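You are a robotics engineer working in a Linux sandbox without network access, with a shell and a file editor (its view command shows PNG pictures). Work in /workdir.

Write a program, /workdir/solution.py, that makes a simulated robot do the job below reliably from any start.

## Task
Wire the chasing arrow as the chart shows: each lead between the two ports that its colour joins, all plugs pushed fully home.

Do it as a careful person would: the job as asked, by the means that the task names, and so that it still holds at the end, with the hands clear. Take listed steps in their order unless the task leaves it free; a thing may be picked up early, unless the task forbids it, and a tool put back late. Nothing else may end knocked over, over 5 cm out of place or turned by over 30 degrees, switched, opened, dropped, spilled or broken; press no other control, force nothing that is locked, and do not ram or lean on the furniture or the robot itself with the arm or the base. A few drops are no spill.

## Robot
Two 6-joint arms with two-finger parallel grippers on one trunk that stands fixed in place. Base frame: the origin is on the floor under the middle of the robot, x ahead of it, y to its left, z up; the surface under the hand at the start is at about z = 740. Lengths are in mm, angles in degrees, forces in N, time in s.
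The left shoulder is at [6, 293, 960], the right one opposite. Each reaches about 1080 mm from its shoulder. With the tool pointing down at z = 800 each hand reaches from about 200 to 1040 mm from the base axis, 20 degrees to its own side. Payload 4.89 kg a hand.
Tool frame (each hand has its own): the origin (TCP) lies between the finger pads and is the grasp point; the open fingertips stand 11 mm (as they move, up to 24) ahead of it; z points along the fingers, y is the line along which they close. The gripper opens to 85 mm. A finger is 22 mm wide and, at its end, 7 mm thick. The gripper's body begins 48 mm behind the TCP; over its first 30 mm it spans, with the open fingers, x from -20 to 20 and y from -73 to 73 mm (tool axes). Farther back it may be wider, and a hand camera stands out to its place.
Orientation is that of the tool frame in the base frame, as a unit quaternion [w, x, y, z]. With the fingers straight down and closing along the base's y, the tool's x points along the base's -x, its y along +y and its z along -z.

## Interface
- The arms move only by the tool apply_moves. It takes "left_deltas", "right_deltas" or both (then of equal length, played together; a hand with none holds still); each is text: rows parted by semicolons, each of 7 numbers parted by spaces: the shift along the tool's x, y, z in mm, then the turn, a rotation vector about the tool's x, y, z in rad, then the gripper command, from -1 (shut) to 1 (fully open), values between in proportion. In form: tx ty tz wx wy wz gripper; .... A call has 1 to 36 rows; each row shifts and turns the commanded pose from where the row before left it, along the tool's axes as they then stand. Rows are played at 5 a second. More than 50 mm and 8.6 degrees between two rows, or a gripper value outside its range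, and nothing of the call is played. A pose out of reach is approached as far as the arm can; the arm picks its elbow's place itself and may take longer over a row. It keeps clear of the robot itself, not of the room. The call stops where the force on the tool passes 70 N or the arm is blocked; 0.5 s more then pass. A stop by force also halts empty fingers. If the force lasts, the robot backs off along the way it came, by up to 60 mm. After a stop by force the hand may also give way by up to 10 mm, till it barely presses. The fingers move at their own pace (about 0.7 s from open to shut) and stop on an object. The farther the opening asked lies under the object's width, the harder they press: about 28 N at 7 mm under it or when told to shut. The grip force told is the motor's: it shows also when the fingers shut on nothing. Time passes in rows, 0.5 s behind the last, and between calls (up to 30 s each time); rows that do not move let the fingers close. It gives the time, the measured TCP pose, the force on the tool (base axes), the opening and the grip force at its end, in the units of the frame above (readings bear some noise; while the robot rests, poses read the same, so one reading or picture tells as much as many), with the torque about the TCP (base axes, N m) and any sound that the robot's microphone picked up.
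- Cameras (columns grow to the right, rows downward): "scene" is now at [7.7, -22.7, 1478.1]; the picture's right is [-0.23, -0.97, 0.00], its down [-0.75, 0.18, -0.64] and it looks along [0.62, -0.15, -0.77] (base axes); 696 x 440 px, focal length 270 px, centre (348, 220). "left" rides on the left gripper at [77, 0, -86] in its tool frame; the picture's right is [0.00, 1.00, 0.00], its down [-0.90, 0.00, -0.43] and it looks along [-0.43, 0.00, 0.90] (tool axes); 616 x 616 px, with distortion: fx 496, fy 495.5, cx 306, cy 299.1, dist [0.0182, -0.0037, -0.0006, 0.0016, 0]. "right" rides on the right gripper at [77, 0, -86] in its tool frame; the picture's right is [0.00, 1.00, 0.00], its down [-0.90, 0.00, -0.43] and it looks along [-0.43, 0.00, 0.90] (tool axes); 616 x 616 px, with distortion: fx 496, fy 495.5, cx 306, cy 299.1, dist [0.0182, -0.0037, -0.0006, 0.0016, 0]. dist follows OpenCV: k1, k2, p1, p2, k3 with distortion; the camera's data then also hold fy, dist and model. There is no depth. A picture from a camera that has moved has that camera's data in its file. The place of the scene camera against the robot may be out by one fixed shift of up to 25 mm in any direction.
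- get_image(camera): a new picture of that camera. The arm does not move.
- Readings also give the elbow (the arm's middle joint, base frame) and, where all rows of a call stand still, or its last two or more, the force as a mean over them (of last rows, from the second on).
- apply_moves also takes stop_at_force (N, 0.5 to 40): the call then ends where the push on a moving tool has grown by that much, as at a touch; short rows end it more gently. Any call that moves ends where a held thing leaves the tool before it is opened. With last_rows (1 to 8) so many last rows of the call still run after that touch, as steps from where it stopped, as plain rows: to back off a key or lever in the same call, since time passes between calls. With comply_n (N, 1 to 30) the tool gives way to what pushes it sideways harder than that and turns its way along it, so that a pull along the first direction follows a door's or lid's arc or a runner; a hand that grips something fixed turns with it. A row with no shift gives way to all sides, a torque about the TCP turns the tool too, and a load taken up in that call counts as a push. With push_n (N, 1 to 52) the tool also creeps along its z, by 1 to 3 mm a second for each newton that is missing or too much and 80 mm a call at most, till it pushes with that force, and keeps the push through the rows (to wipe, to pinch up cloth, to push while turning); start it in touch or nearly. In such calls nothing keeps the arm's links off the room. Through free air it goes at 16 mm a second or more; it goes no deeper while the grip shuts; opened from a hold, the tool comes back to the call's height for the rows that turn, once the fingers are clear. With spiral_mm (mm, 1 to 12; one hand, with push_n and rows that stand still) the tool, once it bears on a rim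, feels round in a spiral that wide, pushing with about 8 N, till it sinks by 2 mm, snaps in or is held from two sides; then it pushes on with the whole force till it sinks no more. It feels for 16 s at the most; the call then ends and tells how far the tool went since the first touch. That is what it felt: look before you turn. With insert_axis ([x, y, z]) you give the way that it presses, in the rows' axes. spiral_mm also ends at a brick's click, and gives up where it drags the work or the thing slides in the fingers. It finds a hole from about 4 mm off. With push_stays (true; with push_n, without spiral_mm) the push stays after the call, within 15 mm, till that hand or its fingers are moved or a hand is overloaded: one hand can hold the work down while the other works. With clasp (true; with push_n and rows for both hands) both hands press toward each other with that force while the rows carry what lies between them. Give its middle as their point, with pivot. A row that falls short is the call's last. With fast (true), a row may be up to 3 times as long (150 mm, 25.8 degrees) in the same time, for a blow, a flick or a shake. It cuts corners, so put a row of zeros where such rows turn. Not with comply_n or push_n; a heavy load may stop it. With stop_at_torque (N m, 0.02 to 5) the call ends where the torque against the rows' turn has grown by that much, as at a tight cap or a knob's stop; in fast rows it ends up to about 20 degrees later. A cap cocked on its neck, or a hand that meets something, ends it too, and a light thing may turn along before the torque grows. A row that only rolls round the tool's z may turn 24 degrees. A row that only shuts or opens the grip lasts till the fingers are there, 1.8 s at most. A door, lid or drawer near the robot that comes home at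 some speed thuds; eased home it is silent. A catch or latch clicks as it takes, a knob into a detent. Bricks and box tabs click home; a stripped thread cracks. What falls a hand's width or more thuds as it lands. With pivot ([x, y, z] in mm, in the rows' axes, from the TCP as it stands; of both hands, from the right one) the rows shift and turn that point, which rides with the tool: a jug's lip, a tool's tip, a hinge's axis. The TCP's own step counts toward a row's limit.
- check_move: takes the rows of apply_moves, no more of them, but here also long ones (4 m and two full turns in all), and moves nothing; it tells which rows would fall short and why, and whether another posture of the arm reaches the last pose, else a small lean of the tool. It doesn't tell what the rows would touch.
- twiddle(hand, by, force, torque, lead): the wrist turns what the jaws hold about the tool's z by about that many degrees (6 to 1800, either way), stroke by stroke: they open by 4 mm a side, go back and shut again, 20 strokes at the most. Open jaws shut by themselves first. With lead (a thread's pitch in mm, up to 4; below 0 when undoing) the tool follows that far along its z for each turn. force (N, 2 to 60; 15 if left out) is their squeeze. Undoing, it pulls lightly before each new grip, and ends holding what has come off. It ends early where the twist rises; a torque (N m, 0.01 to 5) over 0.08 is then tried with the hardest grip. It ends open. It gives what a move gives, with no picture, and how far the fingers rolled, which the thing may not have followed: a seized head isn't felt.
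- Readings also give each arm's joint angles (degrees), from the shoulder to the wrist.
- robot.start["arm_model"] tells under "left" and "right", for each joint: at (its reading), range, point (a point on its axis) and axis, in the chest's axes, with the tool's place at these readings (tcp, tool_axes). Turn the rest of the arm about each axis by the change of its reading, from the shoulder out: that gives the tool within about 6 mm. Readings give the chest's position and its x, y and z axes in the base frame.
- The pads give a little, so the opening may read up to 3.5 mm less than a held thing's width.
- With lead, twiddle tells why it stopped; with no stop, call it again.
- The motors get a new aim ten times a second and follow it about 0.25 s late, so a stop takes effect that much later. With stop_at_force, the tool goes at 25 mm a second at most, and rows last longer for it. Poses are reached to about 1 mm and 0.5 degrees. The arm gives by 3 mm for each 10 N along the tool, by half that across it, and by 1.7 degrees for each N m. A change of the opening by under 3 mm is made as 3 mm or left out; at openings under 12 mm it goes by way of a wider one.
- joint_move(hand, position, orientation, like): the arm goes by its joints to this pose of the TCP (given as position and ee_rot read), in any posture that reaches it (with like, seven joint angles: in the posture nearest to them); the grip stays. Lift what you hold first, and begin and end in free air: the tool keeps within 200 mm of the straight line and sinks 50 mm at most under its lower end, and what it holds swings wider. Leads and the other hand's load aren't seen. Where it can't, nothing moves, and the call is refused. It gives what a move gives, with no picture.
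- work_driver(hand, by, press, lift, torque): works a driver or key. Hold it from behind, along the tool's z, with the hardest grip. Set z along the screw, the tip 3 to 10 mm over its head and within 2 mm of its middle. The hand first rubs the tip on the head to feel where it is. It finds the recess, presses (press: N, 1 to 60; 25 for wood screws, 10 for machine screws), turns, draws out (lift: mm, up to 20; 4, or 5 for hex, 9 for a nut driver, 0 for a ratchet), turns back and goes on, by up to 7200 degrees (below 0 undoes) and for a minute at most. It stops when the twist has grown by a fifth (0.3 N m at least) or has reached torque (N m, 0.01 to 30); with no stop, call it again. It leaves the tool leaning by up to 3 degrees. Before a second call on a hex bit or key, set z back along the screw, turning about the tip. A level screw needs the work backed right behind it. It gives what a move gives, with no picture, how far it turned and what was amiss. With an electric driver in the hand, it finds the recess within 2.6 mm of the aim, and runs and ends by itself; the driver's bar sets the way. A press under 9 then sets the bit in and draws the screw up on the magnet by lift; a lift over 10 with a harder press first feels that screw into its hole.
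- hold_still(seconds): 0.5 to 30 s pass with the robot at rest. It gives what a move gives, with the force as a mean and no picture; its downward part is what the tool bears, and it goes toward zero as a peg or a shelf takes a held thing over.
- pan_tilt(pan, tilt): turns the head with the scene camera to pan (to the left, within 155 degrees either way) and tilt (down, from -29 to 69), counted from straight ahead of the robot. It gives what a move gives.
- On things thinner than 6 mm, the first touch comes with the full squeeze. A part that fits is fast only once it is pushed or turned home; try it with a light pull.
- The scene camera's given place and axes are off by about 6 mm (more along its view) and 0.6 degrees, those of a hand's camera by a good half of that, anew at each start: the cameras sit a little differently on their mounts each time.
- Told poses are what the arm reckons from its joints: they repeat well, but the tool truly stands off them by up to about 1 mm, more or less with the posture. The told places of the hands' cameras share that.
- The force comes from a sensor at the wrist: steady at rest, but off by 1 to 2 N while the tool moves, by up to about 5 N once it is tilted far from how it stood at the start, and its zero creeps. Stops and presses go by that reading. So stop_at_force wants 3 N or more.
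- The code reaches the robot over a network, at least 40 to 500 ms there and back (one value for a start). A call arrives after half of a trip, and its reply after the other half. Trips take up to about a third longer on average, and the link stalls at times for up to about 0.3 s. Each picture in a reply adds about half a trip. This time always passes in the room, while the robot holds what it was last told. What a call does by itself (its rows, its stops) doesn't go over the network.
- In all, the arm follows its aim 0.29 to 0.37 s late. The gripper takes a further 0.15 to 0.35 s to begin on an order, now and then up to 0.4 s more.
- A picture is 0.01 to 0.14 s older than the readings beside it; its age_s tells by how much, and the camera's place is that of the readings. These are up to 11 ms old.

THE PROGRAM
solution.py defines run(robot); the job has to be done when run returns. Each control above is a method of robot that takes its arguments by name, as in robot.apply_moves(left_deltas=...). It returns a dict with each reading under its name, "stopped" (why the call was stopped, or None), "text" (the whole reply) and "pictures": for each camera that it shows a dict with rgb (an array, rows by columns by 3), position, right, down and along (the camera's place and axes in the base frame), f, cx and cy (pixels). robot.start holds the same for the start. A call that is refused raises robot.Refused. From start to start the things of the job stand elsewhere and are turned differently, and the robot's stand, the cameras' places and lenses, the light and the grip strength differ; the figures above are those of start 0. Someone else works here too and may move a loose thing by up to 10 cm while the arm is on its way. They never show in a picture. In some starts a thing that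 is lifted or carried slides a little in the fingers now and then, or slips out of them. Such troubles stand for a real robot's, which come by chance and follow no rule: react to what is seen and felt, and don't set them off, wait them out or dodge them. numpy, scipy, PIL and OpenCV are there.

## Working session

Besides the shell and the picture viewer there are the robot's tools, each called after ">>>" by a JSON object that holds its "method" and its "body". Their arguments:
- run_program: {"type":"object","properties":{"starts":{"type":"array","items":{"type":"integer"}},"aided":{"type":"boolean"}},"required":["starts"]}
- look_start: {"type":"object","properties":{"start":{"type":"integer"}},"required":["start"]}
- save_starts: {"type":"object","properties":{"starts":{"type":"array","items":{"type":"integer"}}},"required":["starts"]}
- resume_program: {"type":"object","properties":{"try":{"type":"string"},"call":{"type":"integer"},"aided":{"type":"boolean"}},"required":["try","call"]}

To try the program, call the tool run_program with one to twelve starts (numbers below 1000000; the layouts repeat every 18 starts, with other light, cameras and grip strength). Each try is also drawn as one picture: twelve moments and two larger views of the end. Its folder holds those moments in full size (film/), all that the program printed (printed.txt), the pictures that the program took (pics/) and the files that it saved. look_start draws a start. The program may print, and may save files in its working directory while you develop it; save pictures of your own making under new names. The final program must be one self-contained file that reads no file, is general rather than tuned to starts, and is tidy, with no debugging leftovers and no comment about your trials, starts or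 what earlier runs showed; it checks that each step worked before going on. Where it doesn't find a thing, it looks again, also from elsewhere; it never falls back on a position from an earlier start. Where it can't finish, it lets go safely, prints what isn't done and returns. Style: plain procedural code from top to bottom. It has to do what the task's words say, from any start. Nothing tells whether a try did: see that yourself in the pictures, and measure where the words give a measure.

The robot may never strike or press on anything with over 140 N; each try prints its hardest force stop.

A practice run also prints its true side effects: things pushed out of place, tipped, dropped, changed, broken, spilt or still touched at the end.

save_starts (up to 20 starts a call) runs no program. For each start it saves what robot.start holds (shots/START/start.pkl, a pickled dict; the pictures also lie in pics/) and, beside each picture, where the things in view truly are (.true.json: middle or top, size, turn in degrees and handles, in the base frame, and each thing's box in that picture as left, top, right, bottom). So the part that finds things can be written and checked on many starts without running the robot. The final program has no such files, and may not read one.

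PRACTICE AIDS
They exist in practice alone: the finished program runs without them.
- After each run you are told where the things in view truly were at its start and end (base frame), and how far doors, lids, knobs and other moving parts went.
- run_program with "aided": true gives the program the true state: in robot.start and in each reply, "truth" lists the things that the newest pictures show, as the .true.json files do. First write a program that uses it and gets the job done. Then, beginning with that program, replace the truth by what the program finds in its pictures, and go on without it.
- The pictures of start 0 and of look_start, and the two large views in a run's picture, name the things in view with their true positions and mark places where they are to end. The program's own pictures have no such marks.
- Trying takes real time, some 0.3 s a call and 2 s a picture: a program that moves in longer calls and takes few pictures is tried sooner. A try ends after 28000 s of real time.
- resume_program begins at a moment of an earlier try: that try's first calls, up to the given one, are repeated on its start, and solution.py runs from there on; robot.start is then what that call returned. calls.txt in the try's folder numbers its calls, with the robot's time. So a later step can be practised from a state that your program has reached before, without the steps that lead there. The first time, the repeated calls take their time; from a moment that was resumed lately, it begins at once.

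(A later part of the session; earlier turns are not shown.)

>>> {"method": "run_program", "body": {"starts": [14406,5401,1,6,4242,19], "aided": true}}

```text
start 14406: the program ran to its end; ended at 755 s after 397 calls; force stops 0; side effects: none; picture: runs/033_start14406/film.png
truly, at the start (base frame, mm): yellow lead middle [537.0, -178.0, 742.0]; yellow plug middle [471.0, 70.0, 746.0], turned 15.0 degrees; yellow plug middle [603.0, -425.0, 746.0], turned -165.0 degrees; blue lead middle [731.0, -350.0, 744.0]; blue plug middle [763.0, -104.0, 746.0], turned 11.0 degrees; blue plug middle [706.0, -599.0, 746.0], turned -177.0 degrees; red lead middle [789.0, -281.0, 742.0]; red plug middle [773.0, -25.0, 746.0], turned 4.0 degrees; red plug middle [807.0, -536.0, 746.0], turned -177.0 degrees; green lead middle [725.0, -205.0, 742.0]; green plug middle [706.0, 50.0, 746.0], turned 4.0 degrees; green plug middle [742.0, -460.0, 746.0], turned 178.0 degrees; black lead middle [571.0, 174.0, 742.0]; black plug middle [665.0, 213.0, 746.0], turned -94.0 degrees; black plug middle [658.0, 123.0, 746.0], turned -94.0 degrees
truly, at the end (base frame, mm): yellow lead middle [720.0, -236.0, 760.0]; yellow plug middle [801.0, -36.0, 768.0], turned -90.0 degrees; yellow plug middle [801.0, -435.0, 768.0], turned -91.0 degrees; blue lead middle [688.0, -218.0, 752.0]; blue plug middle [801.0, -108.0, 768.0], turned -90.0 degrees; blue plug middle [801.0, -375.0, 768.0], turned -91.0 degrees; red lead middle [691.0, -163.0, 751.0]; red plug middle [801.0, 0.0, 768.0], turned -90.0 degrees; red plug middle [801.0, -315.0, 768.0], turned -90.0 degrees; green lead middle [698.0, -132.0, 752.0]; green plug middle [801.0, -72.0, 768.0], turned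 -90.0 degrees; green plug middle [801.0, -255.0, 768.0], turned -90.0 degrees; black lead middle [715.0, 125.0, 754.0]; black plug middle [801.0, 195.0, 768.0], turned -90.0 degrees; black plug middle [801.0, 55.0, 768.0], turned -90.0 degrees
All ten plugs are home, as the chart shows.
end 755.2 calls 397 10

start 5401: the program ran to its end; ended at 784 s after 362 calls; force stops 0; side effects: none; picture: runs/033_start5401/film.png
truly, at the start (base frame, mm): yellow lead middle [473.0, -105.0, 742.0]; yellow plug middle [429.0, 147.0, 746.0], turned 10.0 degrees; yellow plug middle [518.0, -357.0, 746.0], turned -170.0 degrees; blue lead middle [568.0, -219.0, 742.0]; blue plug middle [570.0, 38.0, 746.0], turned 0.0 degrees; blue plug middle [567.0, -475.0, 746.0], turned 179.0 degrees; red lead middle [733.0, -106.0, 743.0]; red plug middle [707.0, 145.0, 746.0], turned 3.0 degrees; red plug middle [701.0, -345.0, 747.0], turned 148.0 degrees; green lead middle [724.0, -244.0, 742.0]; green plug middle [684.0, 7.0, 746.0], turned 6.0 degrees; green plug middle [751.0, -495.0, 746.0], turned 171.0 degrees; black lead middle [515.0, 203.0, 742.0]; black plug middle [615.0, 217.0, 746.0], turned -108.0 degrees; black plug middle [587.0, 131.0, 746.0], turned -108.0 degrees; wiring chart middle [949.0, 140.0, 873.0], turned -90.0 degrees
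truly, at the end (base frame, mm): yellow lead middle [670.0, -185.0, 760.0]; yellow plug middle [751.0, 14.0, 768.0], turned -90.0 degrees; yellow plug middle [751.0, -385.0, 768.0], turned -91.0 degrees; blue lead middle [631.0, -189.0, 752.0]; blue plug middle [751.0, -58.0, 768.0], turned -90.0 degrees; blue plug middle [751.0, -325.0, 768.0], turned -90.0 degrees; red lead middle [641.0, -105.0, 750.0]; red plug middle [751.0, 50.0, 768.0], turned -90.0 degrees; red plug middle [751.0, -265.0, 768.0], turned -90.0 degrees; green lead middle [623.0, -122.0, 751.0]; green plug middle [751.0, -22.0, 768.0], turned -90.0 degrees; green plug middle [751.0, -205.0, 768.0], turned -90.0 degrees; black lead middle [665.0, 175.0, 754.0]
All ten plugs are home, as the chart shows.
end 783.7 calls 362 10

start 1: the program ran to its end; ended at 636 s after 366 calls; force stops 0; side effects: none; picture: runs/033_start1/film.png
truly, at the start (base frame, mm): yellow lead middle [473.0, -105.0, 742.0]; yellow plug middle [429.0, 147.0, 746.0], turned 10.0 degrees; yellow plug middle [518.0, -357.0, 746.0], turned -170.0 degrees; blue lead middle [568.0, -219.0, 742.0]; blue plug middle [570.0, 38.0, 746.0], turned 0.0 degrees; blue plug middle [567.0, -475.0, 746.0], turned 179.0 degrees; red lead middle [733.0, -106.0, 743.0]; red plug middle [707.0, 145.0, 746.0], turned 3.0 degrees; red plug middle [701.0, -345.0, 747.0], turned 148.0 degrees; green lead middle [724.0, -244.0, 742.0]; green plug middle [684.0, 7.0, 746.0], turned 6.0 degrees; green plug middle [751.0, -495.0, 746.0], turned 171.0 degrees; black lead middle [515.0, 203.0, 742.0]; black plug middle [615.0, 217.0, 746.0], turned -108.0 degrees; black plug middle [587.0, 131.0, 746.0], turned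 -108.0 degrees; wiring chart middle [949.0, 140.0, 873.0], turned -90.0 degrees
truly, at the end (base frame, mm): yellow lead middle [670.0, -186.0, 760.0]; yellow plug middle [751.0, 14.0, 768.0], turned -90.0 degrees; yellow plug middle [751.0, -385.0, 768.0], turned -90.0 degrees; blue lead middle [631.0, -188.0, 752.0]; blue plug middle [751.0, -58.0, 768.0], turned -90.0 degrees; blue plug middle [751.0, -325.0, 768.0], turned -90.0 degrees; red lead middle [641.0, -104.0, 750.0]; red plug middle [751.0, 50.0, 768.0], turned -90.0 degrees; red plug middle [751.0, -265.0, 768.0], turned -90.0 degrees; green lead middle [623.0, -122.0, 751.0]; green plug middle [751.0, -22.0, 768.0], turned -90.0 degrees; green plug middle [751.0, -205.0, 768.0], turned -90.0 degrees; black lead middle [665.0, 175.0, 754.0]; black plug middle [751.0, 245.0, 768.0], turned -90.0 degrees; black plug middle [751.0, 105.0, 768.0], turned -90.0 degrees
All ten plugs are home, as the chart shows.
end 636.0 calls 366 10

start 6: the program ran to its end; ended at 621 s after 352 calls; force stops 0; side effects: none; picture: runs/033_start6/film.png
truly, at the start (base frame, mm): yellow lead middle [537.0, -178.0, 742.0]; yellow plug middle [471.0, 70.0, 746.0], turned 15.0 degrees; yellow plug middle [603.0, -425.0, 746.0], turned -165.0 degrees; blue lead middle [731.0, -350.0, 744.0]; blue plug middle [763.0, -104.0, 746.0], turned 11.0 degrees; blue plug middle [706.0, -599.0, 746.0], turned -177.0 degrees; red lead middle [789.0, -281.0, 742.0]; red plug middle [773.0, -25.0, 746.0], turned 4.0 degrees; red plug middle [807.0, -536.0, 746.0], turned -177.0 degrees; green lead middle [725.0, -205.0, 742.0]; green plug middle [706.0, 50.0, 746.0], turned 4.0 degrees; green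 plug middle [742.0, -460.0, 746.0], turned 178.0 degrees; black lead middle [571.0, 174.0, 742.0]; black plug middle [665.0, 213.0, 746.0], turned -94.0 degrees; black plug middle [658.0, 123.0, 746.0], turned -94.0 degrees
truly, at the end (base frame, mm): yellow lead middle [719.0, -236.0, 760.0]; yellow plug middle [801.0, -36.0, 768.0], turned -89.0 degrees; yellow plug middle [801.0, -435.0, 768.0], turned -90.0 degrees; blue lead middle [681.0, -244.0, 751.0]; blue plug middle [801.0, -108.0, 768.0], turned -90.0 degrees; blue plug middle [801.0, -375.0, 768.0], turned -90.0 degrees; red lead middle [690.0, -156.0, 753.0]; red plug middle [801.0, 0.0, 768.0], turned -90.0 degrees; red plug middle [801.0, -315.0, 768.0], turned -90.0 degrees; green lead middle [685.0, -140.0, 752.0]; green plug middle [801.0, -72.0, 768.0], turned -90.0 degrees; green plug middle [801.0, -255.0, 768.0], turned -90.0 degrees; black lead middle [715.0, 125.0, 754.0]; black plug middle [801.0, 195.0, 768.0], turned -90.0 degrees; black plug middle [801.0, 55.0, 768.0], turned -90.0 degrees
All ten plugs are home, as the chart shows.
end 620.5 calls 352 10

start 4242: the program ran to its end; ended at 681 s after 363 calls; force stops 0; side effects: none; picture: runs/033_start4242/film.png
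truly, at the start (base frame, mm): yellow lead middle [469.0, -59.0, 742.0]; yellow plug middle [436.0, 195.0, 746.0], turned 8.0 degrees; yellow plug middle [502.0, -313.0, 746.0], turned -173.0 degrees; blue lead middle [561.0, -159.0, 742.0]; blue plug middle [569.0, 97.0, 746.0], turned -1.0 degrees; blue plug middle [555.0, -415.0, 746.0], turned 178.0 degrees; red lead middle [695.0, -56.0, 742.0]; red plug middle [672.0, 199.0, 746.0], turned 6.0 degrees; red plug middle [719.0, -311.0, 746.0], turned -175.0 degrees; green lead middle [724.0, -207.0, 742.0]; green plug middle [699.0, 48.0, 746.0], turned 5.0 degrees; green plug middle [747.0, -462.0, 746.0], turned -175.0 degrees; black lead middle [571.0, 275.0, 742.0]; black plug middle [642.0, 347.0, 746.0], turned -71.0 degrees; black plug middle [672.0, 262.0, 746.0], turned -71.0 degrees; wiring chart middle [950.0, 150.0, 873.0], turned -90.0 degrees
truly, at the end (base frame, mm): yellow lead middle [670.0, -136.0, 760.0]; yellow plug middle [751.0, 64.0, 768.0], turned -90.0 degrees; yellow plug middle [751.0, -335.0, 767.0], turned -90.0 degrees; blue lead middle [631.0, -140.0, 752.0]; blue plug middle [751.0, -8.0, 768.0], turned -90.0 degrees; blue plug middle [751.0, -275.0, 768.0], turned -90.0 degrees; red lead middle [640.0, -57.0, 750.0]; red plug middle [751.0, 100.0, 768.0], turned -90.0 degrees; red plug middle [751.0, -215.0, 768.0], turned -90.0 degrees; green lead middle [624.0, -71.0, 751.0]; green plug middle [751.0, 28.0, 768.0], turned -90.0 degrees; green plug middle [751.0, -155.0, 768.0], turned -90.0 degrees; black lead middle [665.0, 226.0, 755.0]; black plug middle [751.0, 295.0, 768.0], turned -90.0 degrees
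All ten plugs are home, as the chart shows.
end 681.2 calls 363 10

start 19: the program ran to its end; ended at 705 s after 365 calls; force stops 0; side effects: none; picture: runs/033_start19/film.png
truly, at the start (base frame, mm): yellow lead middle [473.0, -105.0, 742.0]; yellow plug middle [429.0, 148.0, 746.0], turned 10.0 degrees; yellow plug middle [518.0, -357.0, 746.0], turned -170.0 degrees; blue lead middle [568.0, -218.0, 742.0]; blue plug middle [570.0, 38.0, 746.0], turned 0.0 degrees; blue plug middle [568.0, -475.0, 746.0], turned 179.0 degrees; red lead middle [733.0, -106.0, 743.0]; red plug middle [707.0, 145.0, 746.0], turned 3.0 degrees; red plug middle [701.0, -345.0, 747.0], turned 148.0 degrees; green lead middle [724.0, -244.0, 742.0]; green plug middle [684.0, 8.0, 746.0], turned 6.0 degrees; green plug middle [751.0, -495.0, 746.0], turned 171.0 degrees; black lead middle [514.0, 203.0, 742.0]; black plug middle [615.0, 217.0, 746.0], turned -108.0 degrees; black plug middle [586.0, 132.0, 746.0], turned -108.0 degrees
truly, at the end (base frame, mm): yellow lead middle [670.0, -186.0, 760.0]; yellow plug middle [751.0, 14.0, 768.0], turned -90.0 degrees; yellow plug middle [751.0, -385.0, 768.0], turned -90.0 degrees; blue lead middle [631.0, -186.0, 752.0]; blue plug middle [751.0, -58.0, 768.0], turned -90.0 degrees; blue plug middle [751.0, -325.0, 767.0], turned -90.0 degrees; red lead middle [644.0, -117.0, 750.0]; red plug middle [751.0, 50.0, 768.0], turned -90.0 degrees; red plug middle [751.0, -265.0, 768.0], turned -90.0 degrees; green lead middle [630.0, -141.0, 751.0]; green plug middle [751.0, -22.0, 768.0], turned -90.0 degrees; green plug middle [751.0, -205.0, 768.0], turned -90.0 degrees; black lead middle [665.0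, 176.0, 754.0]
All ten plugs are home, as the chart shows.
end 705.2 calls 365 10
```

```bash
cd /workdir && python3 rep.py '033_*' | cut -c1-150 | grep -v "sits_well" | head -120
```

```text
033_start1 All ten plugs are home, as the chart shows.
end 636.0 calls 366 10 {'B': 2, 'SQ': 11} gaps -0.6 0.55
  63 #44 detour right up 0 down 51 True [-22.21, -593.42] yaw -97
  69 #49 detour right up 31 down 36 True [-15.5, -614.6] yaw -98
  254 #144 detour right up 11 down 11 True [-19.57, -309.51] yaw -0
  258 #147 detour right up 10 down 0 True [-149.91, -419.52] yaw -0
  299 #170 detour right up 11 down 11 True [-19.48, -369.51] yaw -0
  303 #173 detour right up 10 down 0 True [-149.91, -419.52] yaw -0
  395 #221 detour right up 11 down 11 True [-19.61, -429.52] yaw -0
  399 #224 detour right up 12 down 0 True [-149.91, -419.52] yaw -0
  444 #247 detour right up 11 down 11 True [-19.68, -489.6] yaw -0
  448 #250 detour right up 11 down 0 True [-149.91, -419.52] yaw -0
  605 #341 v60 press True None depth 0.2 F [10, 17, 21, 24, 28]
  617 #350 detour right up 0 down 11 True [-19.57, -309.51] yaw -0
  621 #354 detour right up 11 down 11 True [-19.48, -369.51] yaw -0
  625 #358 detour right up 11 down 11 True [-19.61, -429.52] yaw -0
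  629 #362 detour right up 11 down 11 True [-19.68, -489.6] yaw -0
  633 #365 detour right up 12 down 0 True [-149.91, -419.52] yaw -0
033_start6 All ten plugs are home, as the chart shows.
end 620.5 calls 352 10 {'B': 1, 'SQ': 10} gaps -0.54 0.36
  65 #44 detour right up 0 down 91 True [-9.22, -583.25] yaw -85
  115 #67 v5 rake left K0 tip 1.1 end u -75
  166 #93 detour right up 11 down 11 True [-19.73, -308.89] yaw 0
  170 #96 detour right up 11 down 0 True [-149.88, -418.9] yaw 0
  345 #191 detour right up 11 down 11 True [-19.58, -428.9] yaw 0
  349 #194 detour right up 10 down 0 True [-149.88, -418.9] yaw 0
  393 #218 detour right up 11 down 11 True [-19.64, -368.9] yaw 0
  397 #221 detour right up 11 down 0 True [-149.88, -418.9] yaw 0
  441 #245 detour right up 11 down 11 True [-19.89, -488.92] yaw 0
  445 #248 detour right up 11 down 0 True [-149.88, -418.9] yaw 0
  477    #262 left STOP: the force on the tool changed by as much as was asked; the c | heard None [784.6, -36.6, 787.8] F [-0.9, 2.3, -0.5] gap 12.2 
  480 #263 v44 press False None depth -8.7 F [0, 1, 1, 0, 1]
  481    #265 left STOP: it sank and bears again, or is held from two sides; the comm | heard None [789.6, -37.6, 788.9] F [-1.3, 0.8, 0.5] gap 12.2 3
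  602 #336 detour right up 13 down 11 True [-19.73, -308.89] yaw 0
  606 #340 detour right up 11 down 11 True [-19.64, -368.9] yaw 0
  610 #344 detour right up 11 down 11 True [-19.58, -428.9] yaw 0
  614 #348 detour right up 12 down 11 True [-19.89, -488.92] yaw 0
  618 #351 detour right up 11 down 0 True [-149.88, -418.9] yaw 0
033_start19 All ten plugs are home, as the chart shows.
end 705.2 calls 365 10 {'B': 3, 'SQ': 10} gaps -0.53 0.66
  70 #44 detour right up 0 down 51 True [-21.52, -595.28] yaw -97
  78 #49 detour right up 30 down 36 True [-15.23, -616.58] yaw -98
  232 #120 detour right up 11 down 11 True [-20.1, -311.16] yaw -0
  361 #184 detour right up 11 down 11 True [-19.92, -371.06] yaw -0
  366 #187 detour right up 11 down 0 True [-149.93, -421.05] yaw -0
  467 #236 detour right up 11 down 11 True [-19.63, -431.05] yaw -0
  472 #239 detour right up 11 down 0 True [-149.93, -421.05] yaw -0
  522 #263 detour right up 11 down 11 True [-19.5, -491.08] yaw -0
  526 #266 detour right up 11 down 0 True [-149.93, -421.05] yaw -0
  684 #349 detour right up 0 down 11 True [-20.1, -311.16] yaw -0
  688 #353 detour right up 12 down 11 True [-19.92, -371.06] yaw -0
  693 #357 detour right up 10 down 11 True [-19.63, -431.05] yaw -0
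  698 #361 detour right up 11 down 11 True [-19.5, -491.08] yaw -0
  702 #364 detour right up 11 down 0 True [-149.93, -421.05] yaw -0
033_start4242 All ten plugs are home, as the chart shows.
end 681.2 calls 363 10 {'SQ': 10, 'B': 1} gaps -0.53 0.59
  73 #50 v4 survey 5 views, 10/10 plugs, worst 0.94
  80 #52 detour right up 0 down 51 True [-17.28, -612.21] yaw -83
  131 #74 detour right up 11 down 11 True [-19.56, -311.32] yaw 0
  135 #77 detour right up 10 down 0 True [-149.56, -421.18] yaw 0
  144 #81 detour right up 0 down 71 True [-55.23, -461.1] yaw -84
  155 #86 detour right up 51 down 56 True [-21.13, -467.5] yaw 0
  167 #91 v10 rake right K0 tip 0.4 end u -75
  246 #130 detour right up 11 down 11 True [-19.41, -371.24] yaw 0
  251 #133 detour right up 11 down 0 True [-149.56, -421.18] yaw 0
  444 #229 detour right up 11 down 11 True [-19.26, -431.18] yaw 0
  448 #232 detour right up 11 down 0 True [-149.56, -421.18] yaw 0
  499 #257 detour right up 11 down 11 True [-19.21, -491.19] yaw 0
  503 #260 detour right up 11 down 0 True [-149.56, -421.18] yaw 0
  661 #347 detour right up 0 down 11 True [-19.56, -311.32] yaw 0
  665 #351 detour right up 11 down 11 True [-19.41, -371.24] yaw 0
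  670 #355 detour right up 11 down 11 True [-19.26, -431.18] yaw 0
  674 #359 detour right up 11 down 11 True [-19.21, -491.19] yaw 0
  681 #363 detour right up 11 down 0 True [-149.56, -421.18] yaw 0
033_start5401 All ten plugs are home, as the chart shows.
end 783.7 calls 362 10 {'B': 2, 'SQ': 10} gaps -0.41 0.6
  81 #44 detour right up 0 down 71 True [-12.82, -594.96] yaw -97
  90 #49 detour right up 31 down 36 True [-16.0, -615.02] yaw -98
  312 #144 detour right up 11 down 11 True [-19.79, -310.29] yaw -0
  318 #147 detour right up 9 down 0 True [-150.0, -420.47] yaw -0
  373 #173 detour right up 11 down 11 True [-19.78, -370.39] yaw -0
  378 #176 detour right up 11 down 0 True [-150.0, -420.47] yaw -0
  492 #225 detour right up 11 down 11 True [-19.7, -430.47] yaw -0
  497 #228 detour right up 11 down 0 True [-150.0, -420.47] yaw -0
  531    #242 right STOP: the force on the tool changed by as much as was asked; the c | heard None [738.6, -384.8, 789.4] F [-1.1, 3.0, 1.6] gap 12.1
  536 #243 v39 press False None depth -6.3 F [0, 0, 1, 0, 1]
  538    #245 right STOP: it sank and bears again, or is held from two sides; the comm | heard None [743.5, -385.2, 790.2] F [-1.7, -0.1, -1.1] gap 12
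  568 #257 detour right up 11 down 11 True [-19.71, -490.55] yaw -0
  574 #260 detour right up 11 down 0 True [-150.0, -420.47] yaw -0
  758 #346 detour right up 0 down 11 True [-19.79, -310.29] yaw -0
  764 #350 detour right up 12 down 11 True [-19.78, -370.39] yaw -0
  770 #354 detour right up 12 down 11 True [-19.7, -430.47] yaw -0
  775 #358 detour right up 11 down 11 True [-19.71, -490.55] yaw -0
  784 #362 detour right up 11 down 0 True [-150.0, -420.47] yaw -0
033_start14406 All ten plugs are home, as the chart shows.
end 755.2 calls 397 10 {'B': 4, 'SQ': 10} gaps -0.55 0.29
  70 #44 detour right up 0 down 91 True [-7.54, -582.84] yaw -84
  78 #49 detour right up 30 down 36 True [-7.35, -583.09] yaw -86
  127 #69 v5 rake left K0 tip 1.1 end u -75
  177 #93 detour right up 11 down 11 True [-20.14, -308.4] yaw -0
  182 #96 detour right up 11 down 0 True [-149.98, -418.11] yaw -0
  386 #196 detour right up 11 down 11 True [-19.68, -428.11] yaw -0
  390 #199 detour right up 10 down 0 True [-149.98, -418.11] yaw -0
  436 #222 detour right up 11 down 11 True [-19.88, -368.26] yaw -0
  440 #225 detour right up 12 down 0 True [-149.98, -418.11] yaw -0
  571 #292 detour right up 11 down 11 True [-19.57, -488.08] yaw -0
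  575 #295 detour right up 10 down 0 True [-149.98, -418.11] yaw -0
  735 #381 detour right up 11 down 11 True [-20.14, -308.4] yaw -0
  739 #385 detour right up 11 down 11 True [-19.88, -368.26] yaw -0
  744 #389 detour right up 11 down 11 True [-19.68, -428.11] yaw -0
  748 #393 detour right up 11 down 11 True [-19.57, -488.08] yaw -0
  752 #396 detour right up 11 down 0 True [-149.98, -418.11] yaw -0
```

```bash
cd /workdir && for r in 033_start6 033_start5401 033_start1; do echo $r; grep -E "sits_well| press " runs/$r/log.txt | cut -c1-150; done
```

```text
033_start6
144 #79 v9 sits_well [-0.75, 0.75] True true ahead 5.7 side 0.3 drop 20.9 (exp 21.0) tilt 90 dyaw -0
159 #88 v9 press True snap depth 1.2 F [8, 10, 13, 19, 23]
190 #107 v14 sits_well [1.0, 2.0] True true ahead 8.8 side 1.5 drop 20.1 (exp 20.5) tilt 90 dyaw 1
203 #114 v14 press True snap depth -0.9 F [0, 7, 12, 16, 20]
230 #130 v19 sits_well [-0.5, 1.25] True true ahead 6.0 side -0.5 drop 19.9 (exp 20.9) tilt 88 dyaw -0
244 #138 v19 press True snap depth 0.7 F [5, 10, 14, 17, 20]
277 #154 v24 sits_well [-0.5, 1.5] True true ahead 8.1 side 1.0 drop 19.9 (exp 20.4) tilt 90 dyaw -0
292 #162 v24 press True snap depth 0.5 F [4, 8, 12, 17, 20]
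324 #178 v29 sits_well [-0.5, 0.75] True true ahead 5.7 side -0.4 drop 20.4 (exp 21.1) tilt 90 dyaw -1
338 #186 v29 press True snap depth 1.6 F [5, 10, 12, 19, 22]
371 #205 v34 sits_well [-0.5, 0.25] True true ahead 6.0 side -0.1 drop 20.1 (exp 20.4) tilt 90 dyaw -0
386 #213 v34 press True snap depth 1.0 F [6, 9, 15, 18, 22]
420 #232 v39 sits_well [-0.75, 0.25] True true ahead 5.4 side -0.1 drop 20.2 (exp 20.0) tilt 90 dyaw -0
434 #240 v39 press True snap depth 1.4 F [6, 9, 12, 16, 21]
473 #259 v44 sits_well [-0.25, 1.25] True true ahead 7.3 side 0.1 drop 20.6 (exp 20.4) tilt 90 dyaw -0
480 #263 v44 press False None depth -8.7 F [0, 1, 1, 0, 1]
495 #269 v44 press True snap depth 0.9 F [0, 1, 10, 13, 21]
523 #285 v49 sits_well [-1.0, 1.25] True true ahead 6.9 side 1.2 drop 19.4 (exp 20.5) tilt 90 dyaw -0
536 #292 v49 press True snap depth 0.8 F [0, 6, 10, 14, 20]
564 #308 v54 sits_well [-0.5, 1.75] True true ahead 7.5 side 0.6 drop 20.1 (exp 21.1) tilt 90 dyaw -0
578 #316 v54 press True snap depth -0.0 F [6, 9, 13, 17, 25]
033_start5401
140 #69 v6 sits_well [0.5, 1.0] True true ahead 5.5 side 0.3 drop 21.8 (exp 21.3) tilt 90 dyaw 1
156 #76 v6 press True snap depth 0.6 F [0, 7, 10, 16, 20]
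225 #106 v14 sits_well [-0.75, 0.75] True true ahead 5.7 side 0.4 drop 21.0 (exp 20.7) tilt 90 dyaw 0
243 #114 v14 press True snap depth 0.8 F [6, 10, 13, 18, 22]
284 #130 v19 sits_well [-1.0, 0.5] True true ahead 5.1 side -0.6 drop 21.7 (exp 21.5) tilt 90 dyaw 0
304 #139 v19 press True snap depth 1.5 F [9, 10, 14, 18, 24]
343 #158 v24 sits_well [-0.5, -0.5] True true ahead 4.6 side -0.9 drop 21.5 (exp 21.0) tilt 90 dyaw -1
364 #168 v24 press True snap depth 2.1 F [8, 10, 15, 19, 22]
406 #187 v29 sits_well [-1.0, 0.25] True true ahead 5.0 side 0.3 drop 20.6 (exp 21.1) tilt 90 dyaw 0
424 #195 v29 press True snap depth 0.7 F [5, 8, 11, 16, 20]
463 #211 v34 sits_well [-0.75, 0.5] True true ahead 5.1 side -0.4 drop 20.2 (exp 20.5) tilt 90 dyaw 0
483 #220 v34 press True snap depth 1.6 F [8, 10, 13, 19, 22]
526 #239 v39 sits_well [-1.25, -0.75] True true ahead 4.6 side -0.5 drop 20.9 (exp 20.7) tilt 90 dyaw 0
536 #243 v39 press False None depth -6.3 F [0, 0, 1, 0, 1]
560 #252 v39 press True snap depth 2.6 F [14, 8, 13, 20, 23]
605 #271 v44 sits_well [-0.25, 0.5] True true ahead 5.3 side 0.3 drop 21.2 (exp 21.1) tilt 90 dyaw 0
625 #280 v44 press True snap depth 0.9 F [8, 11, 15, 19, 26]
660 #296 v49 sits_well [-0.25, 1.5] True true ahead 5.4 side 0.4 drop 20.7 (exp 20.4) tilt 90 dyaw 0
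678 #304 v49 press True snap depth 1.0 F [6, 8, 12, 17, 19]
713 #320 v54 sits_well [0.0, 2.0] True true ahead 6.3 side 0.5 drop 20.8 (exp 20.4) tilt 90 dyaw 0
729 #327 v54 press True snap depth 0.2 F [0, 6, 10, 12, 20]
033_start1
112 #69 v6 sits_well [0.25, 1.25] True true ahead 5.7 side -0.6 drop 20.6 (exp 20.5) tilt 90 dyaw 0
126 #77 v6 press True snap depth 0.4 F [6, 8, 14, 18, 20]
183 #107 v14 sits_well [-0.75, 1.0] True true ahead 5.7 side 0.0 drop 21.7 (exp 21.1) tilt 90 dyaw 1
198 #116 v14 press True snap depth 0.8 F [9, 12, 16, 19, 25]
234 #132 v19 sits_well [1.0, 2.25] True true ahead 6.6 side -0.5 drop 21.0 (exp 20.9) tilt 90 dyaw 0
247 #139 v19 press True snap depth -0.5 F [2, 11, 13, 16, 21]
279 #158 v24 sits_well [1.75, 2.5] True true ahead 6.7 side 0.5 drop 20.7 (exp 20.8) tilt 90 dyaw 0
292 #165 v24 press True snap depth -1.1 F [1, 10, 15, 18, 21]
326 #184 v29 sits_well [0.0, 1.5] True true ahead 5.3 side -0.5 drop 22.0 (exp 21.0) tilt 90 dyaw 1
342 #193 v29 press True snap depth 0.4 F [9, 13, 16, 19, 26]
375 #209 v34 sits_well [1.75, 3.0] True true ahead 7.4 side -0.6 drop 21.1 (exp 21.0) tilt 90 dyaw 0
388 #216 v34 press True snap depth -0.9 F [1, 12, 15, 20, 24]
424 #235 v39 sits_well [0.75, 1.5] True true ahead 6.7 side -0.4 drop 21.6 (exp 20.3) tilt 92 dyaw 0
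437 #242 v39 press True snap depth -0.5 F [2, 8, 13, 17, 21]
475 #261 v44 sits_well [1.25, 1.75] True true ahead 6.0 side 0.1 drop 20.5 (exp 20.6) tilt 91 dyaw 0
490 #269 v44 press True snap depth 0.2 F [6, 8, 13, 16, 23]
518 #285 v49 sits_well [-1.25, 1.0] True true ahead 4.4 side -0.4 drop 21.4 (exp 20.4) tilt 90 dyaw 0
532 #293 v49 press True snap depth 0.8 F [5, 9, 10, 18, 21]
561 #309 v54 sits_well [0.75, 2.5] True true ahead 5.7 side -0.5 drop 20.9 (exp 20.7) tilt 90 dyaw 0
575 #317 v54 press True snap depth 0.1 F [7, 9, 14, 17, 24]
605 #341 v60 press True None depth 0.2 F [10, 17, 21, 24, 28]
```

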